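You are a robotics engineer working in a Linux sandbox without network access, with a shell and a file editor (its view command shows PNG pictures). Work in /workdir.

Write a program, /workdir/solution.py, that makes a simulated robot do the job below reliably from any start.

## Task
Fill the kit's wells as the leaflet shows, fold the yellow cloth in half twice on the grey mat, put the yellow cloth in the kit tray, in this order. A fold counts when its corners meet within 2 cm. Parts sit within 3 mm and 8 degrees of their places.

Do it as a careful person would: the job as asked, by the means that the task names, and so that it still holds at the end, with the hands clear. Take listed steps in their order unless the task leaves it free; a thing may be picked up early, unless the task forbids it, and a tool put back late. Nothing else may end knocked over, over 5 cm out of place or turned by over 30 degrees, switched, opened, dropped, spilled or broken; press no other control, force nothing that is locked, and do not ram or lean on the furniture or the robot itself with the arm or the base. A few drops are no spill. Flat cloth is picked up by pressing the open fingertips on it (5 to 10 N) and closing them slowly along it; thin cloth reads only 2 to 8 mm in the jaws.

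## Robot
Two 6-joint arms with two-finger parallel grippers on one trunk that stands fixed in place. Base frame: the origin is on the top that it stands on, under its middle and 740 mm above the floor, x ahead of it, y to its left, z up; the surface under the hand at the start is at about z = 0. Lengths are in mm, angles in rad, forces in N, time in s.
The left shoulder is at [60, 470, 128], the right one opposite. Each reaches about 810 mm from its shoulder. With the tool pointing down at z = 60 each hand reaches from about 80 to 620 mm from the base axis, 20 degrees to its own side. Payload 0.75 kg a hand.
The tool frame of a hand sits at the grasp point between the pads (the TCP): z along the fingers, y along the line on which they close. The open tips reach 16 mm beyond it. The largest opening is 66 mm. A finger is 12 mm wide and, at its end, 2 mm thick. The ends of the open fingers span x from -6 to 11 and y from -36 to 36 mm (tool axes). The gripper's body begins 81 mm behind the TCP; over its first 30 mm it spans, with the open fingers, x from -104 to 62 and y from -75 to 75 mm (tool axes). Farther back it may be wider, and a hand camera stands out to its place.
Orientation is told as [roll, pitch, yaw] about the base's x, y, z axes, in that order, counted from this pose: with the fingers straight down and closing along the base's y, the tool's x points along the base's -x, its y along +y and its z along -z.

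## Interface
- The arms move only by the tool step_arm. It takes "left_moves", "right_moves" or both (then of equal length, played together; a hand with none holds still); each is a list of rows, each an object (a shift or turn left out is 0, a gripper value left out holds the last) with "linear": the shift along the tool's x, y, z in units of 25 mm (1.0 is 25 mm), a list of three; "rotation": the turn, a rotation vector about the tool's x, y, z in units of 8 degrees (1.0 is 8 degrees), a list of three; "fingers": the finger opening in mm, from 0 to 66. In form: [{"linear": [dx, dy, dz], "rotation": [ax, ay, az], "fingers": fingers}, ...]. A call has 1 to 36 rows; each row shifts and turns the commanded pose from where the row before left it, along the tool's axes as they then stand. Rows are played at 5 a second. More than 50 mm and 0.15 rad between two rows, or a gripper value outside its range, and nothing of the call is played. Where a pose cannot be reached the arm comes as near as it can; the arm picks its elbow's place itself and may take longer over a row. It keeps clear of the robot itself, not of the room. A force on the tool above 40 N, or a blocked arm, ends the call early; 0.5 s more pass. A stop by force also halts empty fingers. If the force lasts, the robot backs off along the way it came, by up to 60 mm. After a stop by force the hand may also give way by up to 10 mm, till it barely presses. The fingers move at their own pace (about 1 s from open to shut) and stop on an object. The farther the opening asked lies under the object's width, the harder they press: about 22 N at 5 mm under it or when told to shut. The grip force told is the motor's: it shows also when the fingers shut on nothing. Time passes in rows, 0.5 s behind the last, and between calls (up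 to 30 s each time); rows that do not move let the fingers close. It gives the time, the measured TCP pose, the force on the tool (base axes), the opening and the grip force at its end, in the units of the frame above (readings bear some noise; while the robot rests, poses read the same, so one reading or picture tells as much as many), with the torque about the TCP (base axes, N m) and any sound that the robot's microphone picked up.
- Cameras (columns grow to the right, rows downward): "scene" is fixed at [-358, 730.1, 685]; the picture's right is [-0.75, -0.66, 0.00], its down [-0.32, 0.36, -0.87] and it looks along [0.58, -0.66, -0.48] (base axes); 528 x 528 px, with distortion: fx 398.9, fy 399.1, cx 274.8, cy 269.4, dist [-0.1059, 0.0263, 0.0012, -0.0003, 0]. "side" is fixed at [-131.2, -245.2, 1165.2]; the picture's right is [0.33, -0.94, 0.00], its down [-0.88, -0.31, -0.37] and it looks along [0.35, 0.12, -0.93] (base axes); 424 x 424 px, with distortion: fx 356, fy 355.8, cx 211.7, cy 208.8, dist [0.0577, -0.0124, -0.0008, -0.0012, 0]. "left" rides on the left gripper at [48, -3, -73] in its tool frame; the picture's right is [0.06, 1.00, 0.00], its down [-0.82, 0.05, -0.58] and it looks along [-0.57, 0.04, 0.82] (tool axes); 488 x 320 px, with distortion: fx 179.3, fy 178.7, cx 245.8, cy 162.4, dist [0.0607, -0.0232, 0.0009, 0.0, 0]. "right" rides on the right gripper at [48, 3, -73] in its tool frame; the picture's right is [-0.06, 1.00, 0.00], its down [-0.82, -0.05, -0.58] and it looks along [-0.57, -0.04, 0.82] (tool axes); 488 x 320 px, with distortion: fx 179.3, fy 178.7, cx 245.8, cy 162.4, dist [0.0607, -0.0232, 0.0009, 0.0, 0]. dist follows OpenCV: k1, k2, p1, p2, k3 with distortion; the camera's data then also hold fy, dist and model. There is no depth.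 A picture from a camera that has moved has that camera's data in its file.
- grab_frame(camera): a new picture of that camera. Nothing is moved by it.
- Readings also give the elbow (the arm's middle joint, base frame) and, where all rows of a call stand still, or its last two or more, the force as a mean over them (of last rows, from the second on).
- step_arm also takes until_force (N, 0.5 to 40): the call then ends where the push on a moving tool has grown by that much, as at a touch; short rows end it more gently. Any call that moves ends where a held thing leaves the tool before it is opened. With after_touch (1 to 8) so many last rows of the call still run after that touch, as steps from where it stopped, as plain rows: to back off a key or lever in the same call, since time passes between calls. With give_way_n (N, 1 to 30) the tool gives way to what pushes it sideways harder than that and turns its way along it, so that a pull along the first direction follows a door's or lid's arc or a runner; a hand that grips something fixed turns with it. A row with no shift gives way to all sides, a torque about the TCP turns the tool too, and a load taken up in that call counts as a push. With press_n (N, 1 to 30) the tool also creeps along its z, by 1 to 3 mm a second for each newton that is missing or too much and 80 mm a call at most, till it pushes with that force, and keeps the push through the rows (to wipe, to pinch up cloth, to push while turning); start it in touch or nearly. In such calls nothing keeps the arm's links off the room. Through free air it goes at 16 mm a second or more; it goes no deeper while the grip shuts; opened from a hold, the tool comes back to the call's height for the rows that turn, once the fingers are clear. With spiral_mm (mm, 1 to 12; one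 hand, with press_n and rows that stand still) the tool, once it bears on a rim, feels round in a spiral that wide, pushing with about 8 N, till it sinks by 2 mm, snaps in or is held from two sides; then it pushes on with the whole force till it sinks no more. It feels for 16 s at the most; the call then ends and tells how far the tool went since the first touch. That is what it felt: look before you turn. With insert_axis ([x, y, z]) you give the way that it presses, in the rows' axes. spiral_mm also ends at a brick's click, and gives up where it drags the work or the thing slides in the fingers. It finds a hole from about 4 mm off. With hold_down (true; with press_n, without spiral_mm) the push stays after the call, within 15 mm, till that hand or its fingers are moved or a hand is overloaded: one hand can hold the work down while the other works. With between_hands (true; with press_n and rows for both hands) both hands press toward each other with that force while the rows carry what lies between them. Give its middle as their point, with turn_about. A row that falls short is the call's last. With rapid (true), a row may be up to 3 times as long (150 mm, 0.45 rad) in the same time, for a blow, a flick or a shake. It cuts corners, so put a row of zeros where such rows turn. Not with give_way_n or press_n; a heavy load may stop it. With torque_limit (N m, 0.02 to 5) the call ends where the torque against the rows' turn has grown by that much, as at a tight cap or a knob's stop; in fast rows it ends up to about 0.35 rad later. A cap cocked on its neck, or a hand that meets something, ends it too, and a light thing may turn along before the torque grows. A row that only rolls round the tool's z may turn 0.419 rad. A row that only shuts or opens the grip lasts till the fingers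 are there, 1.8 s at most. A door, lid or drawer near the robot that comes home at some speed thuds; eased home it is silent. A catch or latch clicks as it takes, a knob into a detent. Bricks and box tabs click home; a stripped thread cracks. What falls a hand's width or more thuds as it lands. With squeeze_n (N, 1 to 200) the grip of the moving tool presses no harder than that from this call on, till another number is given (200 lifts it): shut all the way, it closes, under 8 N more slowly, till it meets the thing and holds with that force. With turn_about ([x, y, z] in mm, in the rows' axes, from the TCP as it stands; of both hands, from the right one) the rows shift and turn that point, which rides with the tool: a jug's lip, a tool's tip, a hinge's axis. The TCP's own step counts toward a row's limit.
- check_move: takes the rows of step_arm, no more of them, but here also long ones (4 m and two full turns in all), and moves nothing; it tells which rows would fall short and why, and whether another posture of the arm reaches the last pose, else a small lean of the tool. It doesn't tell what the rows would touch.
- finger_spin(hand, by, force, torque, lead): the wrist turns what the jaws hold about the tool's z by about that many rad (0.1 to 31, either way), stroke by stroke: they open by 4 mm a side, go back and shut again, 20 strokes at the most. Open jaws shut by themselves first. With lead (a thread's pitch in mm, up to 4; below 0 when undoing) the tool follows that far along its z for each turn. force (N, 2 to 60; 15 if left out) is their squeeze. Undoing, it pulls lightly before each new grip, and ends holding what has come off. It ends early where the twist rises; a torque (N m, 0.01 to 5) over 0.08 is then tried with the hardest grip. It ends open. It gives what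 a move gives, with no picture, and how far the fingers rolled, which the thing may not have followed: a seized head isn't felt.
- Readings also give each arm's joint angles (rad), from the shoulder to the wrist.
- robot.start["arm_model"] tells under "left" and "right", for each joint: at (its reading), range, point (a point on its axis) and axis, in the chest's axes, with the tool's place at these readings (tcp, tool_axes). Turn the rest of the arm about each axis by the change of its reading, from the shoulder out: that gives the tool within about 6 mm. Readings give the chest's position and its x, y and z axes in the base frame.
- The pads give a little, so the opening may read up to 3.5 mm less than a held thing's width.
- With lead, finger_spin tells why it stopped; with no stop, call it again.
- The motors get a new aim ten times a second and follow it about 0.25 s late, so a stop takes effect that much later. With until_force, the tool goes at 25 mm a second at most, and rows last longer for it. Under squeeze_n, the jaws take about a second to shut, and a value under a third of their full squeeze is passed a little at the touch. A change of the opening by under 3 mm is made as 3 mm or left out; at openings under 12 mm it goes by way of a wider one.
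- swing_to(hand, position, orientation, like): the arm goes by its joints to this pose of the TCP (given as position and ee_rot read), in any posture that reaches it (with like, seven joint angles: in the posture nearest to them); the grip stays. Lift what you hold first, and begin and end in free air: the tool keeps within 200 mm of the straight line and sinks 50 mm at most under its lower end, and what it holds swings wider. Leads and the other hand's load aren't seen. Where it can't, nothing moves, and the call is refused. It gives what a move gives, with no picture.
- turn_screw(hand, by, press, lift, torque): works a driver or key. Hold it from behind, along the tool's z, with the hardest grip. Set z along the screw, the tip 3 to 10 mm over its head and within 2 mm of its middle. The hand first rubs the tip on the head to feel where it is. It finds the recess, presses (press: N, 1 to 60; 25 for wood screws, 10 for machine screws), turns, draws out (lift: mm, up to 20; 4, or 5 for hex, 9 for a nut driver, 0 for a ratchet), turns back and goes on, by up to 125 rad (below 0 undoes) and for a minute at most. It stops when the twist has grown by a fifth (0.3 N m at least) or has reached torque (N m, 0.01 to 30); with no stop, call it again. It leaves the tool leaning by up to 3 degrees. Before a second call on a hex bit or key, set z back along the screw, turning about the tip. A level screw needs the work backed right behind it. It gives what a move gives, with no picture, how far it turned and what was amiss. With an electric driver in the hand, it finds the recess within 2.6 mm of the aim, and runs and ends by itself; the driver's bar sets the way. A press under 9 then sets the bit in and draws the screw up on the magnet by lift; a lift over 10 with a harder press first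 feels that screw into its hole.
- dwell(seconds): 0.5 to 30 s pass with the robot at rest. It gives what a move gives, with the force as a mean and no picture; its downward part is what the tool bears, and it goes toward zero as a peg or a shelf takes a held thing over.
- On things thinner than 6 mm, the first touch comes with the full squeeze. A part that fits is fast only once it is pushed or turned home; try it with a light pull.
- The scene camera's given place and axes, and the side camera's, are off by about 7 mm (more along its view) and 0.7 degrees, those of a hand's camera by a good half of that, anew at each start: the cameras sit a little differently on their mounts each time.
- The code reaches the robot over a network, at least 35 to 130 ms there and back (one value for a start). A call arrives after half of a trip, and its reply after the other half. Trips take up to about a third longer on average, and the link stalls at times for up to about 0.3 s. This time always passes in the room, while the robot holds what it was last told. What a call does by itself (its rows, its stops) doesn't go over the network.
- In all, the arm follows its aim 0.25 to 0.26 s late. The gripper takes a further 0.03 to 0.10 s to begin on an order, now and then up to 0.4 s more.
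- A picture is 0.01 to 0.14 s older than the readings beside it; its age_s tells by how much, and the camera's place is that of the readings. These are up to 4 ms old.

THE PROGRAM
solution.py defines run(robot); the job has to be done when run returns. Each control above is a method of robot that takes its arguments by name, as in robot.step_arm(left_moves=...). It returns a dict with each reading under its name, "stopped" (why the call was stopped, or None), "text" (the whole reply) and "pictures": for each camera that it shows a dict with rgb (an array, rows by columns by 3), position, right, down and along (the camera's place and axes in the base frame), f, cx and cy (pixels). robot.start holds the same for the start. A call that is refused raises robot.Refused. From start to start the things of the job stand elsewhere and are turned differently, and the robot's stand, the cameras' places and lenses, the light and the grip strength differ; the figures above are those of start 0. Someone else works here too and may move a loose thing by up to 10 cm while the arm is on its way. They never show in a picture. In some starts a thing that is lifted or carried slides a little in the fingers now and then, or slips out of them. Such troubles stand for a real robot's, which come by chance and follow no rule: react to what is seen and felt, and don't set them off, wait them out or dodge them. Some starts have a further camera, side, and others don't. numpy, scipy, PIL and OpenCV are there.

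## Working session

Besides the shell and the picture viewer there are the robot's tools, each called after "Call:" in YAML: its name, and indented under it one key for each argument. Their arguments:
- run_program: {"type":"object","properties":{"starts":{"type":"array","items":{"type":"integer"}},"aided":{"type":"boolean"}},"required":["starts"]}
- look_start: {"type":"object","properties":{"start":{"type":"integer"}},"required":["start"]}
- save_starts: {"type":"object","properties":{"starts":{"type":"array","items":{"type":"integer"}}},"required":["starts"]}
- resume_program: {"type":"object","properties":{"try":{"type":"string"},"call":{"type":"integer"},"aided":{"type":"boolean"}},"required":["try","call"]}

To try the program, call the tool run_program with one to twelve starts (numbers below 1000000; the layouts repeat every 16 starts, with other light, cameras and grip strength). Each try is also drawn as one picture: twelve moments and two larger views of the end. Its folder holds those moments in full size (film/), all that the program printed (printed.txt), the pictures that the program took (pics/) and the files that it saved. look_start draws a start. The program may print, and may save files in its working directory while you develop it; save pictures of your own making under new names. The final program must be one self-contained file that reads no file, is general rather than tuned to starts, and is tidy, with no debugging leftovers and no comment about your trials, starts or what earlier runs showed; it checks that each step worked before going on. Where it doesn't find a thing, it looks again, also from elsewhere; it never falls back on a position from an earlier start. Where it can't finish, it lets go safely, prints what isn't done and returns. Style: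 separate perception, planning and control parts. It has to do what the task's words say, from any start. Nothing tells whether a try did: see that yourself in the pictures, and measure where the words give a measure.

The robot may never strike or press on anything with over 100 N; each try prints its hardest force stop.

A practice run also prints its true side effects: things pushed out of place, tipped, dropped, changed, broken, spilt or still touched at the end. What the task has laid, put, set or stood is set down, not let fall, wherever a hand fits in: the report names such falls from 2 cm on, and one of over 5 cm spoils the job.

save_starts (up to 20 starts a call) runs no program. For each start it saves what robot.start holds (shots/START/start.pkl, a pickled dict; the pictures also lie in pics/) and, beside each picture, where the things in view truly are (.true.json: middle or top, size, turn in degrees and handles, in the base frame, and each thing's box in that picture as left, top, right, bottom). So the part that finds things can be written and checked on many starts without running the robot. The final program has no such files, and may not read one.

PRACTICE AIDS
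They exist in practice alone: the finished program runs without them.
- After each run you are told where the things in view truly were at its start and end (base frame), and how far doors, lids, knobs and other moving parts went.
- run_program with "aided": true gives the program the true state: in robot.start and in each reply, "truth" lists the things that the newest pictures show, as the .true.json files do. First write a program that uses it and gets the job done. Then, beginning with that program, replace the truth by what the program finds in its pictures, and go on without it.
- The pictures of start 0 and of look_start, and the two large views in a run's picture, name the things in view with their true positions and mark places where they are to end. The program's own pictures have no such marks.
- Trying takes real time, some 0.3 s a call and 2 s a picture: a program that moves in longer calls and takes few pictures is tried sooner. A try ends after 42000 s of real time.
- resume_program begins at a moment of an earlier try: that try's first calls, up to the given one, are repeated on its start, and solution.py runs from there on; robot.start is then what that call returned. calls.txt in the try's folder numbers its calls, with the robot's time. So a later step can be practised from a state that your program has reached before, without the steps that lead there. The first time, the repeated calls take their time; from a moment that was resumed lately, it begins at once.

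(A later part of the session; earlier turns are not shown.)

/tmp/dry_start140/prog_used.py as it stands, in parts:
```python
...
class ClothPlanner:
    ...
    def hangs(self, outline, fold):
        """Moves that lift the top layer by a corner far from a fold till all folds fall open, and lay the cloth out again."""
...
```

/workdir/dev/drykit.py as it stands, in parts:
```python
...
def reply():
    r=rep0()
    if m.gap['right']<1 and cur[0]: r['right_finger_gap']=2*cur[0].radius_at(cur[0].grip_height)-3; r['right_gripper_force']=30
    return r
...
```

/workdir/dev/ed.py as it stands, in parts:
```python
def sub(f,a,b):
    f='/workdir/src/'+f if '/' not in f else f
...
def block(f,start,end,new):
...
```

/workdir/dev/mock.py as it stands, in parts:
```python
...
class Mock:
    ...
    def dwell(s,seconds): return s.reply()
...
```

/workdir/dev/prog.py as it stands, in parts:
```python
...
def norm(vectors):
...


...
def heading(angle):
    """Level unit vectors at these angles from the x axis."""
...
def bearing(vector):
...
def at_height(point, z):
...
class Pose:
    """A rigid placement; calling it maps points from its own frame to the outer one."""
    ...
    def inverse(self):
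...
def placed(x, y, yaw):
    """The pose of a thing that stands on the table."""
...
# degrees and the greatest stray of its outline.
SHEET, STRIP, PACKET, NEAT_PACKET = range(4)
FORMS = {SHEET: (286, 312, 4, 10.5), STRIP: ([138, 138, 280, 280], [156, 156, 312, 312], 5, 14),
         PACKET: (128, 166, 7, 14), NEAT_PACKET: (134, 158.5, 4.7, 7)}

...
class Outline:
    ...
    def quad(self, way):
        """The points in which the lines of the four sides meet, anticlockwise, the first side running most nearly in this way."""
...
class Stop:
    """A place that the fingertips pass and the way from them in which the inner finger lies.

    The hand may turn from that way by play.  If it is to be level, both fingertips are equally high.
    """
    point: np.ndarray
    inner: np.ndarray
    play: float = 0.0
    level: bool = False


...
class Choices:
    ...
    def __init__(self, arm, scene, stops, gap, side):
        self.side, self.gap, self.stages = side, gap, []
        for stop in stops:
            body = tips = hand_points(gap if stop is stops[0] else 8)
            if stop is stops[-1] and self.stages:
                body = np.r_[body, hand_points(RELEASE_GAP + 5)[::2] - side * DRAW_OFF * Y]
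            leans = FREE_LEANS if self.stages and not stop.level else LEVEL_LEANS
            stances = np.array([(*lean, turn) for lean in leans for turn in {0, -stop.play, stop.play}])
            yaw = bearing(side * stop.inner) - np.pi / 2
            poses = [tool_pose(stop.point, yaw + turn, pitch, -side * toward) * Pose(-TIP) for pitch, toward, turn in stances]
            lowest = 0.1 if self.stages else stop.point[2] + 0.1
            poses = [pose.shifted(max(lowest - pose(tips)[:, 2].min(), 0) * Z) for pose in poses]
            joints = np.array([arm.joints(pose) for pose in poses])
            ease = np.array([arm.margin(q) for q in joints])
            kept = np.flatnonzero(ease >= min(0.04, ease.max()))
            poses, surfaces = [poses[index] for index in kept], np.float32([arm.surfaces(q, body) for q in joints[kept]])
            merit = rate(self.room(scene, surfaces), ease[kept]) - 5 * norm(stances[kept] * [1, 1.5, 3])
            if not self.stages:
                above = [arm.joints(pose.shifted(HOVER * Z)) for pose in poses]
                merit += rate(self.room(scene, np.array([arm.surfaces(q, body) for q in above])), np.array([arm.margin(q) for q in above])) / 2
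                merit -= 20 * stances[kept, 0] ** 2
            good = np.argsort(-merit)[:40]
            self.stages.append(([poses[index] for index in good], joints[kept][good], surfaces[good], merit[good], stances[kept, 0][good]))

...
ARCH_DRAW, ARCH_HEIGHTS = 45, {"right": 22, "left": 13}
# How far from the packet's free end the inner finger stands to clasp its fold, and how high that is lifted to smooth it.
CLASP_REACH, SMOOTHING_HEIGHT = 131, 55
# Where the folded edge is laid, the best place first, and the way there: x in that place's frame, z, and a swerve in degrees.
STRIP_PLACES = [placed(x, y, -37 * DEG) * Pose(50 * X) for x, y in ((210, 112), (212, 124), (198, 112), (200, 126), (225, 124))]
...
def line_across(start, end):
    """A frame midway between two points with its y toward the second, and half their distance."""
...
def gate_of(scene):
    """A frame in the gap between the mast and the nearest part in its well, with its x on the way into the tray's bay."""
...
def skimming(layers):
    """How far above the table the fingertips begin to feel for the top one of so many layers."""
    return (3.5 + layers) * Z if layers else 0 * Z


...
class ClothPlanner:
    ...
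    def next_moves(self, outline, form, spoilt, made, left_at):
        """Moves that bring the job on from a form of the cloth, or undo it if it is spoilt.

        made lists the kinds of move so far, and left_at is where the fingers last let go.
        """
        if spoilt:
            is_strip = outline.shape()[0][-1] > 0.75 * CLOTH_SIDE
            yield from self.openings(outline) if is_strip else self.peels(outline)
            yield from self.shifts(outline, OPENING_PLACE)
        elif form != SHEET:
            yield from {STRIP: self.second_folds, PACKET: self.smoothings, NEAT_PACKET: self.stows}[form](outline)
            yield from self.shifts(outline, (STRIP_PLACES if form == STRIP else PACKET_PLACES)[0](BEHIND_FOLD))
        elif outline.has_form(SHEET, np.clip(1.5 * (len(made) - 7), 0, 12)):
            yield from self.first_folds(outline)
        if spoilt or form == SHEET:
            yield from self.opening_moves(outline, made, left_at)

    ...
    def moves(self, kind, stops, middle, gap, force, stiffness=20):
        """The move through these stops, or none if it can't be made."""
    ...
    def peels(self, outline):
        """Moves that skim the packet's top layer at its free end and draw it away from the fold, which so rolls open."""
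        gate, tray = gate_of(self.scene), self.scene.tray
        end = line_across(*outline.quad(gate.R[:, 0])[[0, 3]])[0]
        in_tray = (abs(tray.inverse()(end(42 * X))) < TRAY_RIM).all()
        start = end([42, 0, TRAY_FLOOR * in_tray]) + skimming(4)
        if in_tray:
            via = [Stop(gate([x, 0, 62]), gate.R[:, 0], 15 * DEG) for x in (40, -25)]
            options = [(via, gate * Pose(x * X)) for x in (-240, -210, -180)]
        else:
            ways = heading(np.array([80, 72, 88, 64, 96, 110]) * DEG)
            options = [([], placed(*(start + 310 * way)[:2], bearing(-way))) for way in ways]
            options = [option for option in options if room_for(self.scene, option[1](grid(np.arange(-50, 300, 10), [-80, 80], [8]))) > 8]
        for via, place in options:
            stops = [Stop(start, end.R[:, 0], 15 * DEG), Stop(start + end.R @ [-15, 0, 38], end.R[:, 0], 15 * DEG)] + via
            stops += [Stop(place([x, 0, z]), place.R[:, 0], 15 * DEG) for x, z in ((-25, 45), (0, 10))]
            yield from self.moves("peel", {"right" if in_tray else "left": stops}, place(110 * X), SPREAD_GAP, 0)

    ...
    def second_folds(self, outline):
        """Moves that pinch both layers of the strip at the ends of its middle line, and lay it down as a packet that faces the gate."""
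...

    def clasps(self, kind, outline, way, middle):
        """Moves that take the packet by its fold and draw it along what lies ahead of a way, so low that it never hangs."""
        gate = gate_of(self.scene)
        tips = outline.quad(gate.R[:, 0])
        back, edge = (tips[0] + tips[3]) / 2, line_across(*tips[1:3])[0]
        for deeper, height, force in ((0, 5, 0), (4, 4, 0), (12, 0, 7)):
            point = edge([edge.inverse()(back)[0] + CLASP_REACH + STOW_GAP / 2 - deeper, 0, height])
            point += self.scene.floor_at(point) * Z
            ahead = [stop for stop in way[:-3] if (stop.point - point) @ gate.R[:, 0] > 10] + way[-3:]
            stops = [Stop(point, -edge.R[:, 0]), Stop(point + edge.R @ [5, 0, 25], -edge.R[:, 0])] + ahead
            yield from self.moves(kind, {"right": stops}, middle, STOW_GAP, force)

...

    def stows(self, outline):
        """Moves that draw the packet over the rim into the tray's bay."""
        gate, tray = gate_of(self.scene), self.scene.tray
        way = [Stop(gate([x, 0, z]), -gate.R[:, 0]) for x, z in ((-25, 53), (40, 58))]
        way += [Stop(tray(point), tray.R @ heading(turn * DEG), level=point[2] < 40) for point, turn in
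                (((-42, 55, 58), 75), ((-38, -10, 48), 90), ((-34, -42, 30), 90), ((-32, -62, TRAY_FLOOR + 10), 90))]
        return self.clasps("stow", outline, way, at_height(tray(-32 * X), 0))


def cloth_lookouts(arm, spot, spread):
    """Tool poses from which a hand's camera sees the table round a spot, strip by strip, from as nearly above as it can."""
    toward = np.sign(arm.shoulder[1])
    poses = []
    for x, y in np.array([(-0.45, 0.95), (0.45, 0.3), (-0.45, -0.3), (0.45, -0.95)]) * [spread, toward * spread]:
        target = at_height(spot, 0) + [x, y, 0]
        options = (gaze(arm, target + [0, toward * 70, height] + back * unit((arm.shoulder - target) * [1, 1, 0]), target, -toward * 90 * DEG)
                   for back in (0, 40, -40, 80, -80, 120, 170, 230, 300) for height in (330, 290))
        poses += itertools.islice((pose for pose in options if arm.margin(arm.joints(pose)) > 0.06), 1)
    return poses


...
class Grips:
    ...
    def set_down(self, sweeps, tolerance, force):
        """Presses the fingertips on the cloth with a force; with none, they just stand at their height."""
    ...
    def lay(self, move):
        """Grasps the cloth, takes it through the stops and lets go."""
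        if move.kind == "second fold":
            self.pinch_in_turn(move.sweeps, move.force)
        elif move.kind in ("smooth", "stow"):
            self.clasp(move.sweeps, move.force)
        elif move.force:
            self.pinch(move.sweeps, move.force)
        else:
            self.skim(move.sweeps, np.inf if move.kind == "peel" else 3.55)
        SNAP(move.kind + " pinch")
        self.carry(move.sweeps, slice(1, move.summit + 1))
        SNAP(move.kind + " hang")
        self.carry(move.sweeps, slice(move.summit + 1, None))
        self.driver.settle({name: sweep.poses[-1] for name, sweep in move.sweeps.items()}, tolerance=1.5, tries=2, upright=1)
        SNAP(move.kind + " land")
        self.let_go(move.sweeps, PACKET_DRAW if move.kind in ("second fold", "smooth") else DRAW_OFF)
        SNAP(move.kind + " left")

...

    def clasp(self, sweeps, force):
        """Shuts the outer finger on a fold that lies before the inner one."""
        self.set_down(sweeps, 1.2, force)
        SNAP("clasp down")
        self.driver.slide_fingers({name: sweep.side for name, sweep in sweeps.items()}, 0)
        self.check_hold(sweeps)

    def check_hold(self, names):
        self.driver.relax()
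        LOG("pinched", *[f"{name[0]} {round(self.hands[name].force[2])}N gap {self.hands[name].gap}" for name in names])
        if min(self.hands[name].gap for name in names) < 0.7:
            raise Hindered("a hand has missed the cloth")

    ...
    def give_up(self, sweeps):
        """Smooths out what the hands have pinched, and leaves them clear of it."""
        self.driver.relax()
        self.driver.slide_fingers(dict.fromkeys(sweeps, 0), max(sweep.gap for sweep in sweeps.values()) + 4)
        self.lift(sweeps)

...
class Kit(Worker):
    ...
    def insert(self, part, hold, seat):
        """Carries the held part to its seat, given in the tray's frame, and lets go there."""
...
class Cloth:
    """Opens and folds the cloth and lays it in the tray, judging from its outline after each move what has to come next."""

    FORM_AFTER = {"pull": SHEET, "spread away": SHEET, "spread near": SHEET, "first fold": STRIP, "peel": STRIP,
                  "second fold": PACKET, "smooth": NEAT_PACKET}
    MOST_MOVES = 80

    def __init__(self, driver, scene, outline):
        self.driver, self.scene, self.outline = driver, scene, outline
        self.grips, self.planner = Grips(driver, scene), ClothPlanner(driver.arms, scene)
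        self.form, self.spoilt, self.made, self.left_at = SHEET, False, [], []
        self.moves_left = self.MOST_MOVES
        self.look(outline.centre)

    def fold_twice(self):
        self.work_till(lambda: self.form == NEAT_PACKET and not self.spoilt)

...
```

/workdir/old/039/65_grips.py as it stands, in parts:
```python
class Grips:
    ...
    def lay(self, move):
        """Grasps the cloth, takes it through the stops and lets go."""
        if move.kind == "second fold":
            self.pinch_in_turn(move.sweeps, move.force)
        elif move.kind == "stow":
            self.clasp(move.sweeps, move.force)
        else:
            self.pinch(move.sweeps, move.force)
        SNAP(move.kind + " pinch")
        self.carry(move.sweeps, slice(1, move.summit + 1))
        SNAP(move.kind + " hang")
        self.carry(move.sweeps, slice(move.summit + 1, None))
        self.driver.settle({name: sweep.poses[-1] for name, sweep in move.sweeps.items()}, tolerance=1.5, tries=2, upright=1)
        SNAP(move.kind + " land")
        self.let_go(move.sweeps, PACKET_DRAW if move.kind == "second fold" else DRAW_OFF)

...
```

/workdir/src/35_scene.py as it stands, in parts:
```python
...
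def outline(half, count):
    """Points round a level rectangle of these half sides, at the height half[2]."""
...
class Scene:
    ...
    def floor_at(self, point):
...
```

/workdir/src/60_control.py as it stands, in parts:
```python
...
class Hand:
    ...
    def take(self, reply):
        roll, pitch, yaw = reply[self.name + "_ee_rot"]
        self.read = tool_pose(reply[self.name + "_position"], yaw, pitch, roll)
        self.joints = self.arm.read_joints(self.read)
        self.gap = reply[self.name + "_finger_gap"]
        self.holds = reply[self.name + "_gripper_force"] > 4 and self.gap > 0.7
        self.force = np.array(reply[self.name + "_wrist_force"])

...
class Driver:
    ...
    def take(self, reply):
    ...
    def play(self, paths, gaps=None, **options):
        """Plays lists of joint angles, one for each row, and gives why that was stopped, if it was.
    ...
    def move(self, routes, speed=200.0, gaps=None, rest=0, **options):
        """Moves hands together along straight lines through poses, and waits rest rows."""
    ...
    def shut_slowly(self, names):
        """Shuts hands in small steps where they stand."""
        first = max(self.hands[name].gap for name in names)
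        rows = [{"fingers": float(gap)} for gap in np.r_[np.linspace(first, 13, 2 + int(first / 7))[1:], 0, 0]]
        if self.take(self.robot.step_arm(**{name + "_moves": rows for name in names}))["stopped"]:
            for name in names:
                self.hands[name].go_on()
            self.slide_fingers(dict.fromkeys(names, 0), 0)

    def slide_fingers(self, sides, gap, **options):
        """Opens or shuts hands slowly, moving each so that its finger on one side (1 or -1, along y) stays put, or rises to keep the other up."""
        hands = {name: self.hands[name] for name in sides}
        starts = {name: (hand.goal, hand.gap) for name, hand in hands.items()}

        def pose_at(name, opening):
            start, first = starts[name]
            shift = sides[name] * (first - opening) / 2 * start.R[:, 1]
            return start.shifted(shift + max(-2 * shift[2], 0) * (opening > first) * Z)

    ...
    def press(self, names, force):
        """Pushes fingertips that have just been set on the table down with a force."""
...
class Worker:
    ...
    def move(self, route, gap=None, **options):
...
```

```bash
cd /workdir; cat src/80_job.py src/82_kit.py; tail -3 /tmp/cal1.txt; wc -l /tmp/cal1.txt
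```

```text
# ======================================================================================
# The job: getting to know the table
# ======================================================================================

# Poses from which the hands look the table over, high above all on it: x, y, z, yaw and pitch in degrees.
SURVEY = [{"left": (270, 300, 300, -30, 10), "right": (230, -270, 300, 0, 15)},
          {"left": (340, 330, 240, 10, 20), "right": (330, -400, 250, -10, 20)},
          {"left": (290, 260, 190, -50, -10), "right": (330, -330, 200, 55, 10)},
          {"left": (240, 230, 260, -90, 5), "right": (230, -290, 165, 90, 5)},
          {"left": (250, 240, 170, -150, 10), "right": (250, -170, 165, 115, 15)},
          {"left": (290, 200, 190, -115, -15), "right": (270, -100, 230, 60, 10)},
          {"left": (280, 70, 170, -95, -10), "right": (230, -230, 165, 30, 15)},
          {"left": (170, 70, 200, -60, -5), "right": (190, -300, 190, -15, -15)}]


def look_over(driver, rise):
    """Takes both hands through the survey's poses, raised by rise; gives their views and sets their cameras' mounts by them."""
    for name, arm in driver.arms.items():
        arm.errors = np.zeros_like(arm.errors)
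        driver.synchronise(name)
    driver.move({name: Pose(at_height(hand.pose.p - 30 * X, max(hand.pose.p[2], 280)), hand.pose.R) for name, hand in driver.hands.items()},
                gaps=dict.fromkeys(driver.hands, FULL_GAP))
    views, mounts = [], {name: [] for name in driver.hands}
    for stop in SURVEY:
        driver.move({name: tool_pose(spot[:3] + rise * Z, spot[3] * DEG, spot[4] * DEG) for name, spot in stop.items()}, rest=1)
        for name in stop:
            views.append(driver.look(name))
            mounts[name].append(driver.hands[name].read.inverse() * views[-1].read_pose)
    for name, arm in driver.arms.items():
        arm.mount = Pose(np.mean([m.p for m in mounts[name]], 0), Rotation.from_matrix([m.R for m in mounts[name]]).mean().as_matrix())
    for view in views:
        arm = driver.arms[view.hand]
        view.joints = arm.read_joints(view.read_pose * arm.mount.inverse())
    return views


def survey(driver):
    """Finds the things on the table and calibrates the arms on them; gives the scene and a rough outline of the cloth."""
    for rise in (0, 25, 50):
        views = look_over(driver, rise)
        scene = calibrate(driver.arms, views)
        if scene:
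            found = {part: search_part(views, part, scene) for part in PARTS}
            LOG("parts", [pose and pose.p for pose in found.values()])
            scene.parts = {part: pose for part, pose in found.items() if pose}
            return scene, Outline(views, scene, scene.mat.p, 500, 4)
    raise Unfinished("the mat and the tray can't be made out")


# ======================================================================================
# The job: filling the wells
# ======================================================================================

class Kit(Worker):
    """Puts the parts into their wells with the right hand."""

    def __init__(self, driver, scene):
        super().__init__(driver, scene, "right")

    def fill(self):
        self.driver.move({"left": PARKS["left"]})
        for part in PARTS:
            if part not in self.scene.parts:
                self.find(part, [])
        for part in PARTS:
            self.put_in(part)
        self.travel(PARKS["right"], FULL_GAP)

    def put_in(self, part):
        for _ in range(7):
            grasp, seat = plan_transfer(self.hand.arm, self.scene, part)
            hold = self.pick(part, grasp)
            if hold:
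                origin, grasp = self.scene.parts[part], self.hand.goal
                try:
                    self.insert(part, hold, self.scene.tray.inverse() * seat)
                    self.scene.seated.append(part)
                    return
                except Hindered as reason:
                    LOG("HINDERED", part.name, reason, self.hand.gap)
                    if self.hand.holds:
                        self.put_back(part, grasp)
                        self.scene.parts[part] = origin
            self.find(part, [at_height(self.scene.parts.pop(part).p, 0)])
        raise Unfinished(f"the {part.name} doesn't go into its well")

    def find(self, part, likely):
        """Looks for a part at the likely spots, then all over the table."""
        self.load = np.zeros((0, 3))
        self.move(Pose(at_height(self.hand.goal.p, max(self.hand.goal.p[2], 140)), self.hand.goal.R), speed=120)
        views = []
        for spots in filter(len, (likely, SEARCH_SPOTS[:2], SEARCH_SPOTS[2:])):
            views += self.look_round(spots, FULL_GAP)
            pose = search_part(views, part, self.scene)
            LOG("again", part.name, pose and pose.p)
            if pose:
                self.scene.parts[part] = pose
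                return self.check_tray()
        raise Unfinished(f"the {part.name} isn't found standing anywhere")

    def check_tray(self):
        """Looks whether the tray is where it was, and else finds it anew."""
        self.travel(PARKS["right"], FULL_GAP)
        views, known = [self.driver.look("right")], self.scene.tray
        tray = fit_tray([without_parts(views[0], self.scene)], known)
        if tray and norm(tray.p - known.p) < 4:
            return
        self.driver.swing(self.scene, "left", PARKS["left"], FULL_GAP)
        for spots in ([known.p], SEARCH_SPOTS[:3], SEARCH_SPOTS[3:]):
            views += self.look_round(spots, FULL_GAP)
            guess = find_tray(views)
            tray = fit_tray(sorted(views, key=lambda view: norm(view.pose.p - guess.p))[:3], guess, spread=15)
            if tray:
                self.scene.set_tray(tray)
                return self.travel(PARKS["right"], FULL_GAP)
        raise Unfinished("the tray can't be found")

    def aim_at(self, part, grasp):
        """Looks at the part, and gives the grasp moved to where it stands; None if it is gone."""
        pose = fit_resting_part([self.driver.look("right")], part, self.scene.parts[part])
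        if pose is None:
            return None
        shift, self.scene.parts[part] = pose.p - self.scene.parts[part].p, pose
        LOG("aim", part.name, shift)
        return grasp.shifted(shift)

    def pick(self, part, grasp):
        """Grasps a standing part; gives its pose in the tool frame, or None."""
        self.travel(grasp.shifted((part.height - part.grip_height + 20) * Z), open_gap(part))
        grasp = self.aim_at(part, grasp)
        if grasp is None:
            return None
        self.driver.settle({"right": grasp.shifted((self.hand.goal.p[2] - grasp.p[2]) * Z)}, tolerance=2.5)
        if self.move(grasp, speed=70):
            return None
        grasp = self.aim_at(part, grasp)
        if grasp is None:
            return None
        self.driver.settle({"right": grasp}, tolerance=1.1)
        hold = self.hand.pose.inverse() * Pose(self.scene.parts[part].p, rotation(grasp.facing * Z))
        self.driver.grip({"right": 0})
        LOG("gripped", self.hand.gap, hold(part.grip_height * Z))
        if abs(self.hand.gap + 3 - 2 * part.radius_at(part.grip_height)) > 9:
            self.driver.grip({"right": open_gap(part)})
            return None
        return hold.shifted(-hold(part.grip_height * Z)[1] * Y)

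    def put_back(self, part, grasp):
        """Stands the held part where it was taken, feeling for the table since it may have slid in the fingers."""
        slide = (part.height - part.grip_height) * Z
        if norm((self.hand.goal.p - grasp.p)[:2]) > 25:
            self.load = np.r_[self.load, self.load - slide @ grasp.R]
            self.travel(grasp.shifted(slide), without=[part])
        for _ in range(2):
            self.move(grasp, speed=22, until_force=6)
        self.driver.grip({"right": open_gap(part)})

    def insert(self, part, hold, seat):
        """Carries the held part to its seat, given in the tray's frame, and lets go there."""
        scene, hand = self.scene, self.hand
        above = seat.shifted((FOAM_TOP + 13 - TRAY_FLOOR) * Z)
        lookout = above.shifted(-66 * X * (part.mark == "black"))
        self.load = hold(part.rings(np.linspace(0, part.height, 6)))
        route = lowest_route(hand.arm, scene, hand.goal.shifted(8 * Z), scene.tray * above * hold.inverse(),
                             np.r_[hand_points(hand.gap), self.load], 10, [part])
        stopped = self.move(route[0], speed=60) or self.move(route[1:] + [scene.tray * lookout * hold.inverse()], speed=130)
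        for _ in range(8):
            scene.parts[part] = hand.pose * hold
            if stopped not in (None, OUT_OF_REACH) or not hand.holds:
                raise Hindered("the part has slipped or met something")
            hold = self.line_up(part, hold, above)
            self.lower(scene.tray * seat * hold.inverse())
            foot = (scene.tray * seat).inverse()((hand.pose * hold).p)
            LOG("down", foot, hand.force, hand.gap)
            if foot[2] < 11:
                return self.release(part, scene.tray * seat)
            stopped = self.move([scene.tray * pose * hold.inverse() for pose in (above, lookout)], speed=40)
        raise Hindered("the part jams")

    def line_up(self, part, hold, above):
        """Measures the held part and the tray, and sets the part's foot over its well; gives how it is held."""
        view = self.driver.look("right")
        seen = fit_held_part(view, part, self.hand.pose, hold)
        if seen is None:
            raise Hindered("the part isn't seen in the fingers")
        LOG("held", seen.p - hold.p, rotation_vector(seen.R @ hold.R.T) / DEG, self.hand.gap)
        self.scene.parts[part] = self.hand.pose * seen
        tray = fit_tray([without_parts(view, self.scene)], self.scene.tray)
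        if tray is None:
            raise Hindered("the tray isn't where it was")
        self.scene.set_tray(tray)
        goal = tray * above * seen.inverse()
        if norm(goal.p - self.hand.pose.p) > 4:
            self.move(goal, speed=70)
        self.driver.settle({"right": goal}, seen.p, 1.2, 2)
        LOG("lined", self.hand.pose(seen.p) - goal(seen.p))
        return seen

    def lower(self, seated):
        """Lowers the held part into its well, in steps that are each aimed anew till it is at the rim."""
        rim = FOAM_TOP - TRAY_FLOOR
        for height in (rim + 8, rim + 4):
            self.hand.accept()
            self.move(seated.shifted(height * Z), speed=20)
        self.hand.accept()
        self.move([seated.shifted((rim + 1) * Z), seated.shifted(-6 * Z)], speed=22, until_force=5)

    def release(self, part, seat):
        """Lets go of a part in its well, and looks whether it stands there."""
        self.driver.grip({"right": release_gap(part)})
        self.load = np.zeros((0, 3))
        self.scene.parts[part] = seat
        self.move(self.hand.goal.shifted((part.height - part.grip_height + 22) * Z), speed=100)
        if not (is_seen_at([self.driver.look("right")], part, seat) or is_seen_at(self.look_round([at_height(seat.p, 0)], FULL_GAP), part, seat)):
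            raise Hindered("the part isn't seen in its well")
037_start121 17 [217, 1002, 130, 1328] [147.0, 149.0] [-5.0, 2.0] [([(361, 268), (360, 268), (258, 241), (239, 295), (183, 176)],), (np.int64(2673),)]
037_start122 25 [224, 908, 154, 1368] [147.0, 149.0] [0.0, 1.0] [([(384, 273), (368, 273), (166, 241), (270, 360), (131, 165)],), (np.int64(2654),)]
037_start123 27 [215, 1038, 125, 1367] [147.0, 149.0] [1.0, 0.0] [([(343, 273), (325, 278), (288, 253), (240, 364), (191, 187)],), (np.int64(2741),)]
77 /tmp/cal1.txt
```

```bash
cd /workdir; cat src/50_paths.py; cat dev/dryjob.py dev/mock.py
```

```text
# ======================================================================================
# Planning: paths
# ======================================================================================

def between(arm, start, end):
    """A function that gives the poses on the straight way from start (0) to end (1), and the turn on it.

    The tool spins about its own axis the way round that the wrist allows.
    """
    swing = np.cross(start.R[:, 2], end.R[:, 2])
    swing = unit(swing) * np.arctan2(norm(swing), start.R[:, 2] @ end.R[:, 2])
    spin = rotation_vector((rotation(swing) @ start.R).T @ end.R)[2]
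    first, last = arm.joints(start), arm.joints(end)
    allowed = (last[5] - first[5]) - (last[0] - first[0])
    spin += 2 * np.pi * np.round((allowed - spin) / (2 * np.pi))

    def pose(share):
        return Pose(start.p + share * (end.p - start.p), rotation(share * swing) @ start.R @ rotation(share * spin * Z))
    return pose, np.hypot(norm(swing), spin)


def nearest_on_path(poses, point):
    """The pose on the lines through these poses that lies nearest to a point."""
    options = []
    for start, end in zip(poses, poses[1:]):
        line = end.p - start.p
        share = np.clip((point - start.p) @ line / max(line @ line, 1e-9), 0, 1)
        options.append(Pose(start.p + share * line, start.R @ rotation(share * rotation_vector(start.R.T @ end.R))))
    return min(options, key=lambda pose: norm(pose.p - point))


def joint_paths(arms, routes, speed):
    """Joint angles for each row of routes that are passed together, leg by leg, easing in and out."""
    count = max(len(route) for route in routes.values())
    routes = {name: route + route[-1:] * (count - len(route)) for name, route in routes.items()}
    legs, rows = [], []
    for index in range(count - 1):
        ways = {name: between(arms[name], *route[index:index + 2]) for name, route in routes.items()}
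        length = max(norm(route[index + 1].p - route[index].p) for route in routes.values())
        legs.append({name: way[0] for name, way in ways.items()})
        rows.append(max(length / min(speed / 5, 42), max(way[1] for way in ways.values()) / 0.12, 1e-6))
    ends = np.r_[0, np.cumsum(rows)]
    pace = np.ones(int(np.ceil(ends[-1])) + (ends[-1] > 1))
    pace[[0, -1]] = 0.5
    paths = {name: [] for name in routes}
    for time in np.cumsum(pace) / pace.sum() * ends[-1]:
        index = min(np.searchsorted(ends, time) - 1, count - 2)
        for name, path in paths.items():
            path.append(arms[name].joints(legs[index][name]((time - ends[index]) / rows[index])))
    return paths


# ======================================================================================
# Planning: keeping clear of things
# ======================================================================================

# The robot's own mast and arm feet: x, y, radius and height.
ROBOT_FOOTPRINTS = [(0, 0, 51, 42), (0, 0, 45, 120), (-18, 0, 38, 600), (60, 470, 108, 18), (60, -470, 108, 18),
                    (60, 470, 80, 200), (60, -470, 80, 200)]


def round_things(scene, points, margin, without):
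    """Upright cylinders, as x, y, radius and height, that make up the robot and the parts within a margin of the points."""
    discs = list(ROBOT_FOOTPRINTS)
    for part, pose in scene.parts.items():
        if part not in without:
            lean = norm(pose.R[:2, 2])
            for z in np.linspace(part.height, 0, 9):
                radius = max(part.radius_at(z - 8 * (z > 8)), 5)
                discs.append((*pose(z * Z)[:2], radius, pose(z * Z)[2] + lean * radius))
    discs = np.array(discs, float)
    outside = np.maximum(points.min(0)[:2] - discs[:, :2], discs[:, :2] - points.max(0)[:2]).max(1)
    return discs[(outside < discs[:, 2] + margin) & (points[:, 2].min() < discs[:, 3] + margin)]


def needed_lift(scene, points, margin, without=()):
    """How far each set of points has to rise to keep a margin from all on the table."""
    flat = points.reshape(-1, 3)
    top = np.full(len(flat), -float(margin))
    if scene.tray not in without:
        on_tray = (abs(scene.tray.inverse()(flat)[:, :2]) < TRAY_RIM[:2] + margin).all(1)
        top[on_tray] = TRAY_RIM[2]
    x, y, _ = abs(scene.leaflet.inverse()(flat)).T - (margin + 4)
    top = np.maximum(top, np.where((y < LEAFLET_HALF[1]) & (x < LEAFLET_HALF[0]), LEAFLET_HEIGHT * (1 - np.maximum(x, 0) / LEAFLET_HALF[0]), -margin))
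    for x, y, radius, height in round_things(scene, flat, margin, without):
        near = (flat[:, 0] - x) ** 2 + (flat[:, 1] - y) ** 2 < (radius + margin) ** 2
        top[near] = np.maximum(top[near], height)
    return np.maximum(top + margin - flat[:, 2], 0).reshape(points.shape[:-1]).max(-1)


def room_for(scene, points, without=(), most=16.0):
    """The margin, from 0 to most, that each set of points keeps from all on the table; 0 too if it dips into the table."""
    flat = points.reshape(-1, 3)
    z = flat[:, 2]
    room = np.where(z < 0, 0, most)
    if scene.tray not in without:
        x, y, _ = local = scene.tray.inverse()(flat).T
        in_bay = np.min([TRAY_INSIDE[0] + x, FOAM_FRONT - x, TRAY_INSIDE[1] - abs(y)], 0) * (z > TRAY_FLOOR)
        room = np.minimum(room, np.maximum((abs(local.T) - TRAY_RIM).max(1), in_bay))
    x, y, _ = abs(scene.leaflet.inverse()(flat)).T - 4
    slope = LEAFLET_HEIGHT / LEAFLET_HALF[0]
    room = np.minimum(room, np.max([y - LEAFLET_HALF[1], z - LEAFLET_HEIGHT, (z - LEAFLET_HEIGHT + slope * x) / np.hypot(1, slope)], 0))
    for x, y, radius, height in round_things(scene, flat, most, without):
        room = np.minimum(room, np.maximum(np.hypot(flat[:, 0] - x, flat[:, 1] - y) - radius, z - height))
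    return np.maximum(room, 0).reshape(points.shape[:-1]).min(-1)


def room_beside(other, surfaces, most=16.0):
    """The same for the margin of each of an arm's surfaces from the other arm's, both as they are and as the robot takes them."""
    distances = [cKDTree(other[kind]).query(surfaces[..., kind, :, :], distance_upper_bound=most + 15)[0].min(-1) for kind in (0, 1)]
    return np.clip(np.min(distances, 0) - 14, 0, most)


def route_over(arm, scene, start, end, body, margin, without=(), via=None):
    """Poses from above start to above end, as low as the points of body, in the tool frame, can pass."""
    way, turn = between(arm, start, end)
    shares = np.linspace(0, 1, 3 + int(max(norm(end.p - start.p), 100 * turn) / 15))
    bend = np.zeros(3) if via is None else via
    poses = [way(share).shifted(np.sin(np.pi * share) * bend) for share in shares]
    lifts = needed_lift(scene, np.array([pose(body) for pose in poses]), margin, without)
    heights = np.array([pose.p[2] for pose in poses]) + lifts
    apart = np.maximum(abs(np.arange(len(poses))[:, None] - np.arange(len(poses))) - 2, 0)
    heights = (heights - 18 * apart).max(1)
    return [Pose(at_height(pose.p, z), pose.R) for pose, z in zip(poses, heights)]


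def lowest_route(arm, scene, start, end, body, margin, without=()):
    """Of the straight route and some bent ones within reach, the one that stays lowest."""
    aside = unit(np.cross(end.p - start.p, Z))
    routes = [route_over(arm, scene, start, end, body, margin, without, bend * aside) for bend in (0, 25, -25, 50, -50, 85, -85)]

    def cost(route):
        points = np.array([pose.p for pose in route])
        beyond_reach = min(arm.margin(arm.joints(pose)) for pose in route) < 0
        return 1e3 * beyond_reach + points[:, 2].max() + points[:, 2].mean() + 0.1 * norm(np.diff(points, axis=0)).sum()
    return min(routes, key=cost)


def swing_rows(arm, postures):
    """Joint angles for each row of a swing that takes the joints evenly from each posture to the next."""
    rows = []
    for start, end in zip(postures, postures[1:]):
        poses = [arm.read_pose(q) for q in np.linspace(start, end, 13)]
        steps = [first.inverse() * second for first, second in zip(poses, poses[1:])]
        count = 12 * max(max(norm(step.p) / 42, norm(rotation_vector(step.R)) / 0.12) for step in steps)
        rows += list(np.linspace(start, end, int(count) + 2)[1:])
    return rows


def free_swing(arm, scene, start, end, body, other):
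    """The rows of a swing from one posture to another, by way of higher and drawn-back poses if room needs that."""
    def retreat(q, rise, back, ahead):
        pose = arm.true_pose(q)
        return arm.within_reach(arm.joints(pose.shifted(rise * Z + ahead * X + back * unit((arm.shoulder - pose.p) * [1, 1, 0]))))

    def room(rows):
        surfaces = np.array([arm.surfaces(q, body) for q in rows])
        return np.min([room_for(scene, surfaces[:, 0]), room_beside(other, surfaces), surfaces[:, 0, :, 2].min(1) - 30], 0).min()

    enough, best = min(room([start, end]), 14) - 1, (-np.inf, None)
    for first, last in sorted(itertools.product([(0, 0, 0), (70, 0, 0), (70, 90, 0), (160, 0, 0), (160, 160, 0), (60, 40, 120)], repeat=2), key=np.sum):
        rows = swing_rows(arm, [start] + [retreat(q, *way) for q, way in ((start, first), (end, last)) if any(way)] + [end])
        best = max(best, (room(rows), rows), key=lambda option: option[0])
        if best[0] >= enough:
            break
    if best[0] < min(enough, 3):
        raise Hindered("there is no clear way for a hand")
    return best[1]


# ======================================================================================
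# Planning: grasps
# ======================================================================================

YAWS = np.arange(-180, 180, 15) * DEG


def open_gap(part):
    return min(2 * part.radius_at(part.grip_height) + 20, FULL_GAP)


def release_gap(part):
    return max(2 * part.radius_at(part.grip_height), 2 * part.radii[-1]) + 9


def merits(arm, scene, poses, gap, without):
    """How good each tool pose is, by its room and by the arm's ease there and above it; very low if impossible."""
    room = room_for(scene, np.array([pose(hand_points(gap)) for pose in poses]), without)
    joints = np.array([arm.joints(pose) for pose in poses])
    ease = np.array([min(arm.margin(q), arm.margin(arm.joints(pose.shifted(70 * Z)))) for q, pose in zip(joints, poses)])
    return room + 12 * np.minimum(ease, 0.35) - 1e3 * ((room < 2) | (ease < 0.03)), joints


def plan_transfer(arm, scene, part):
    """The best tool pose to grasp a standing part with, and the part's pose in its well that goes with it."""
    standing, best = scene.parts[part], (-500, None, None)
    for pitch in np.array([0, -12, 12, -25, -38, -50]) * DEG:
        grasps = [tool_pose(standing(part.grip_height * Z), yaw, pitch) * Pose(-PAD) for yaw in YAWS]
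        seats = [scene.tray * part.well * placed(0, 0, yaw) for yaw in YAWS]
        hold = tool_pose(part.grip_height * Z, 0, pitch) * Pose(-PAD)
        picking, from_joints = merits(arm, scene, grasps, open_gap(part), [part])
        placing, to_joints = merits(arm, scene, [seat * hold for seat in seats], release_gap(part), [part, scene.tray])
        merit = picking[:, None] + placing - 2 * abs(from_joints[:, 5:] - to_joints[:, 5]) - 10 * abs(pitch) - 0.5 * abs(to_joints[:, 5])
        pick, place = np.unravel_index(merit.argmax(), merit.shape)
        if merit[pick, place] > best[0]:
            best = merit[pick, place], grasps[pick], seats[place]
    if best[1] is None:
        raise Unfinished(f"the hand can't get at the {part.name}")
    return best[1:]


# Spots from which views take in all the table that the right hand works on.
SEARCH_SPOTS = np.array([(380, -380, 0), (320, -60, 0), (150, -220, 0), (260, 120, 0), (330, -540, 0), (520, -330, 0)], float)


def lookouts(arm, spot):
    """Two tool poses from which the hand's camera sees a spot of the table from different sides."""
    outward, chosen = bearing(spot - arm.shoulder), []
    for turn in (-35 * DEG, 35 * DEG):
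        options = [tool_pose(at_height(spot - back * heading(outward + turn * share), 215), outward + turn * share, pitch * DEG)
                   for back, pitch, share in ((30, 5, 1), (-40, 18, 1), (-110, 32, 1), (90, -10, 1), (160, -25, 0.6), (260, -35, 0.3))]
        chosen += [pose for pose in options if arm.margin(arm.joints(pose)) > 0.08 and norm((pose.p - arm.shoulder)[:2]) > 200][:1]
    return chosen
"""dryjob.py START: solution.py under its harness on the mock, with made-up outlines"""
import sys,os,json,glob; sys.path.insert(0,'/workdir/dev')
N=int(sys.argv[1]); os.makedirs(f'/tmp/dry_start{N}',exist_ok=True); os.chdir(f'/tmp/dry_start{N}')
from mock import *
k=N%16; arms,sc=pickle.load(open('/workdir/dev/scenes.pkl','rb'))[2]; sc.parts={p:sc.tray*p.well for p in PARTS}; sc.seated=list(PARTS)
start=pickle.load(open(f'/workdir/shots/2/start.pkl','rb'))
start['truth']=[t for f in glob.glob(f'/workdir/shots/2/pics/*.true.json') for t in (lambda j: j if isinstance(j,list) else j.get('things',j.get('truth')))(json.load(open(f)))]
sq=ClothPlanner(arms,sc).square; flat=outline_of(sq*Pose([-25,-20,0])*placed(0,0,.3),148,148)
strip=outline_of(STRIP_PLACES[0]*Pose(-54*X),74,148); packet=outline_of(PACKET_PLACES[0]*Pose(-60*X),72,74)
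heap=outline_of(sq*Pose([-75,-70,0]),70,70); after=dict(pull=flat,peel=outline_of(placed(297,304,80*DEG),148,76),shift=outline_of(placed(230,140,64*DEG),148,76),smooth=outline_of(gate_of(sc)*Pose([-115,-10,0]),74,74),stow=outline_of(sc.tray*Pose(-32*X),74,74)); after.update({'first fold':strip,'second fold':packet})
def survey(d):
    for n,h in d.hands.items(): h.arm=d.arms[n]=arms[n]
    d.move(PARKS); return sc,heap
last=[heap]; make0=Cloth.make
def make(c,m): make0(c,m); last[0]=after.get(m.kind,flat)
Cloth.make=make; P.survey=survey; Kit.fill=Kit.check_tray=lambda k: None; P.Outline=lambda *a: copy.copy(last[0])
g={}; exec(open('/workdir/solution.py').read(),g); g['run'](Mock(start))
print(''.join(l[:170].rstrip()+'\n' for l in open('log.txt') if not any(w in l for w in ('touch','PULL','pinched'))))
"""kinematic stand-in for the robot, to find exceptions without a sim"""
import sys,pickle,copy; sys.path.insert(0,'/workdir/dev')
import numpy as np
import prog as P
from prog import *
class Mock:
    class Refused(Exception): pass
    def __init__(s,start):
        s.start=start; s.t=0; s.pose={}; s.gap={}; s.mount={}
        for n in ('left','right'):
            r,p,y=start[n+'_ee_rot']; s.pose[n]=tool_pose(start[n+'_position'],y,p,r); s.gap[n]=66.; s.mount[n]=s.pose[n].inverse()*View(start['pictures'][n]).read_pose
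    def reply(s):
        d=dict(time=s.t,stopped=None,text='')
        for n,p in s.pose.items():
            d.update({n+'_position':p.p.tolist(),n+'_ee_rot':Rotation.from_matrix(p.R@POINTING_DOWN).as_euler('xyz').tolist(),n+'_finger_gap':max(s.gap[n],5.),n+'_wrist_force':[0,0,0],n+'_gripper_force':30*(s.gap[n]<5)})
        return d
    def step_arm(s,**kw):
        for n in s.pose:
            rows=kw.get(n+'_moves',[]); assert len(rows)<=36
            for row in rows:
                l,a=np.array(row.get('linear',[0,0,0.]))*25,np.array(row.get('rotation',[0,0,0.]))*8*DEG; assert norm(l)<=50 and norm(a)<=.15
                s.pose[n]=s.pose[n]*Pose(l,rotation(a)); s.gap[n]=row.get('fingers',s.gap[n])
        s.t+=.5+.2*max(len(kw.get(n+'_moves',[])) for n in s.pose); return s.reply()
    def swing_to(s,hand,position,orientation): s.pose[hand]=tool_pose(position,*orientation[::-1]); return s.reply()
    def dwell(s,seconds): return s.reply()
    def grab_frame(s,camera):
        pic=dict(s.start['pictures'][camera])
        if camera in s.pose:
            c=s.pose[camera]*s.mount[camera]; pic.update(position=c.p.tolist(),right=c.R[:,0].tolist(),down=c.R[:,1].tolist(),along=c.R[:,2].tolist())
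        return dict(s.reply(),pictures={camera:pic})
def outline_of(pose,hx,hy):
    o=Outline.__new__(Outline); o.origin=at_height(pose.p,1.5)-[400,400,0]; tips=pose([[-hx,-hy,0],[hx,-hy,0],[hx,hy,0],[-hx,hy,0]])
    o.mask=cv2.fillPoly(np.zeros((800,800),np.uint8),[np.int32(np.rint((tips-o.origin)[:,:2]))],1); c=cv2.findContours(o.mask,cv2.RETR_EXTERNAL,cv2.CHAIN_APPROX_NONE)[0][0]
    o.area=cv2.contourArea(c); o.centre=pose.p; o.points=o.origin*[1,1,0]+o.evened(c[::-1,0]); o.sure=np.ones(len(o.points),bool); o.has_moved=lambda v: False
    return o
```

```bash
cd /workdir; cat dev/ed.py; cat > /tmp/e.py <<'E'
import sys; sys.path.insert(0,'/workdir/dev')
from ed import *
f='45_find_cloth'
sub(f,'''SHEET, STRIP, PACKET, NEAT_PACKET = range(4)
FORMS = {SHEET: (286, 312, 4, 10.5), STRIP: ([138, 138, 280, 280], [156, 156, 312, 312], 5, 14),
         PACKET: (128, 166, 7, 14), NEAT_PACKET: (134, 158.5, 4.7, 7)}''','''SHEET, STRIP, PACKET = range(3)
FORMS = {SHEET: (286, 312, 4, 10.5), STRIP: ([138, 138, 280, 280], [156, 156, 312, 312], 5, 14), PACKET: (134, 164, 4.5, 8.7)}''')
f='55_cloth_plans'
sub(f,'''    The hand may turn from that way by play.  If it is to be level, both fingertips are equally high.
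    """
    point: np.ndarray
    inner: np.ndarray
    play: float = 0.0
    level: bool = False
''','''    The hand may turn from that way by play.  If it is to be level, both fingertips are equally high, unless a tilt lowers the outer one.
    """
    point: np.ndarray
    inner: np.ndarray
    play: float = 0.0
    level: bool = False
    tilt: float = 0.0
''')
sub(f,'pitch, -side * toward) * Pose(-TIP)','pitch, side * (stop.tilt - toward)) * Pose(-TIP)')
sub(f,'''# How far from the packet's free end the inner finger stands to clasp its fold, and how high that is lifted to smooth it.
CLASP_REACH, SMOOTHING_HEIGHT = 131, 55
''','''# How far from the packet's free end the inner finger stands to clasp its fold, and the tilt that takes the outer one under it.
CLASP_REACH, CLASP_TILT = 130, 10 * DEG
''')
sub(f,'return (3.5 + layers) * Z if layers else 0 * Z','return (1.5 + 2 * layers) * Z if layers else 0 * Z')
sub(f,'''            yield from {STRIP: self.second_folds, PACKET: self.smoothings, NEAT_PACKET: self.stows}[form](outline)
''','''            yield from self.second_folds(outline) if form == STRIP else self.stows(outline)
''')
sub(f,'1.5 * (len(made) - 7)','1.5 * (len(made) - 12)')
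sub(f,'''            ways = heading(np.array([80, 72, 88, 64, 96, 110]) * DEG)
            options = [([], placed(*(start + 310 * way)[:2], bearing(-way))) for way in ways]
''','''            ways = heading(np.array([80, 72, 88, 64, 96, 110]) * DEG)
            options = [([], placed(*(start + 310 * way)[:2], bearing(-way))) for way in ways if norm(start - OPENING_PLACE) < 140]
''')
block(f,'    def clasps(self','def cloth_lookouts','''    def stows(self, outline):
        """Moves that take the packet by its fold and draw it over the rim into the tray's bay, so low that it never hangs."""
        gate, tray = gate_of(self.scene), self.scene.tray
        way = [Stop(gate([x, 0, z]), -gate.R[:, 0]) for x, z in ((-25, 53), (40, 58))]
        way += [Stop(tray(point), tray.R @ heading(turn * DEG), level=point[2] < 40) for point, turn in
                (((-42, 55, 58), 75), ((-38, -10, 48), 90), ((-34, -42, 30), 90), ((-32, -62, TRAY_FLOOR + 10), 90))]
        tips = outline.quad(gate.R[:, 0])
        back, edge = (tips[0] + tips[3]) / 2, line_across(*tips[1:3])[0]
        for deeper, force in ((0, 4), (2, 7), (10, 8)):
            point = edge([edge.inverse()(back)[0] + CLASP_REACH + STOW_GAP / 2 - deeper, 0, 0.5])
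            point += self.scene.floor_at(point) * Z
            ahead = [stop for stop in way[:-3] if (stop.point - point) @ gate.R[:, 0] > 10] + way[-3:]
            stops = [Stop(point, -edge.R[:, 0], tilt=CLASP_TILT), Stop(point + edge.R @ [5, 0, 30], -edge.R[:, 0])] + ahead
            yield from self.moves("stow", {"right": stops}, at_height(tray(-32 * X), 0), STOW_GAP, force)


''')
f='60_control'
sub(f,'''        self.gap = reply[self.name + "_finger_gap"]
        self.holds = reply[self.name + "_gripper_force"] > 4 and self.gap > 0.7
''','''        self.gap, self.squeeze = reply[self.name + "_finger_gap"], reply[self.name + "_gripper_force"]
        self.holds = self.squeeze > 4 and self.gap > 0.7
''')
sub(f,'''            self.slide_fingers(dict.fromkeys(names, 0), 0)

''','''            self.slide_fingers(dict.fromkeys(names, 0), 0)
        self.await_shut(names)

    def await_shut(self, names):
        """Waits till fingers that were told to shut have come to press."""
        for _ in range(3):
            if min(self.hands[name].squeeze for name in names) < 1.5:
                LOG("awaits", [(self.hands[name].gap, self.hands[name].squeeze) for name in names])
                self.take(self.robot.dwell(seconds=0.5))

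''')
f='65_grips'
sub(f,'elif move.kind in ("smooth", "stow"):','elif move.kind == "stow":')
sub(f,'if move.kind in ("second fold", "smooth") else','if move.kind == "second fold" else')
block(f,'    def clasp(self','    def check_hold','''    def clasp(self, sweeps, force):
        """Slides the outer finger along the table under a fold that lies before the inner one, and shuts on it."""
        self.set_down(sweeps, 1.2, 0)
        self.driver.press(sweeps, force)
        SNAP("clasp down")
        self.driver.slide_fingers({name: sweep.side for name, sweep in sweeps.items()}, 0)
        self.driver.await_shut(sweeps)
        self.check_hold(sweeps)

''')
sub(f,'''        self.driver.slide_fingers(dict.fromkeys(sweeps, 0), max(sweep.gap for sweep in sweeps.values()) + 4)
''','''        holding = [name for name in sweeps if self.hands[name].holds]
        if holding:
            self.driver.slide_fingers(dict.fromkeys(holding, 0), max(sweep.gap for sweep in sweeps.values()) + 4)
''')
f='84_cloth'
sub(f,'''    FORM_AFTER = {"pull": SHEET, "spread away": SHEET, "spread near": SHEET, "first fold": STRIP, "peel": STRIP,
                  "second fold": PACKET, "smooth": NEAT_PACKET}
    MOST_MOVES = 80''','''    FORM_AFTER = {"pull": SHEET, "spread away": SHEET, "spread near": SHEET, "first fold": STRIP, "peel": STRIP, "second fold": PACKET}
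    MOST_MOVES = 60''')
sub(f,'self.form == NEAT_PACKET','self.form == PACKET')
E
python3 /tmp/e.py; grep -n "def press" -A8 src/60_control.py
```

```text
def sub(f,a,b):
    f='/workdir/src/'+f if '/' not in f else f
    s=open(f).read(); assert s.count(a)==1,(f,a,s.count(a)); open(f,'w').write(s.replace(a,b))
def block(f,start,end,new):
    f='/workdir/src/'+f if '/' not in f else f
    s=open(f).read(); a=s.index(start); b=s.index(end,a+1) if end else len(s); open(f,'w').write(s[:a]+new+s[b:])
219:    def press(self, names, force):
220-        """Pushes fingertips that have just been set on the table down with a force."""
221-        for name in names:
222-            hand = self.hands[name]
223-            hand.aim, hand.push = hand.arm.joints(hand.goal.shifted(np.clip(hand.pose(TIP)[2] - 1, 0, 3) * Z)), force
224-        self.play({name: [self.hands[name].aim] * 2 for name in names})
225-
226-    def relax(self):
227-        for hand in self.hands.values():Traceback (most recent call last):
  File "/tmp/e.py", line 4, in <module>
    sub(f,'''SHEET, STRIP, PACKET, NEAT_PACKET = range(4)
    ~~~^^^^^^^^^^^^^^^^^^^^^^^^^^^^^^^^^^^^^^^^^^^^^^^^^^
    FORMS = {SHEET: (286, 312, 4, 10.5), STRIP: ([138, 138, 280, 280], [156, 156, 312, 312], 5, 14),
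    ^^^^^^^^^^^^^^^^^^^^^^^^^^^^^^^^^^^^^^^^^^^^^^^^^^^^^^^^^^^^^^^^^^^^^^^^^^^^^^^^^^^^^^^^^^^^^^^^
             PACKET: (128, 166, 7, 14), NEAT_PACKET: (134, 158.5, 4.7, 7)}''','''SHEET, STRIP, PACKET = range(3)
             ^^^^^^^^^^^^^^^^^^^^^^^^^^^^^^^^^^^^^^^^^^^^^^^^^^^^^^^^^^^^^^^^^^^^^^^^^^^^^^^^^^^^^^^^^^^^^^^^^^^
    FORMS = {SHEET: (286, 312, 4, 10.5), STRIP: ([138, 138, 280, 280], [156, 156, 312, 312], 5, 14), PACKET: (134, 164, 4.5, 8.7)}''')
    ^^^^^^^^^^^^^^^^^^^^^^^^^^^^^^^^^^^^^^^^^^^^^^^^^^^^^^^^^^^^^^^^^^^^^^^^^^^^^^^^^^^^^^^^^^^^^^^^^^^^^^^^^^^^^^^^^^^^^^^^^^^^^^^^^^
  File "/workdir/dev/ed.py", line 3, in sub
    s=open(f).read(); assert s.count(a)==1,(f,a,s.count(a)); open(f,'w').write(s.replace(a,b))
      ~~~~^^^
FileNotFoundError: [Errno 2] No such file or directory: '/workdir/src/45_find_cloth'
```

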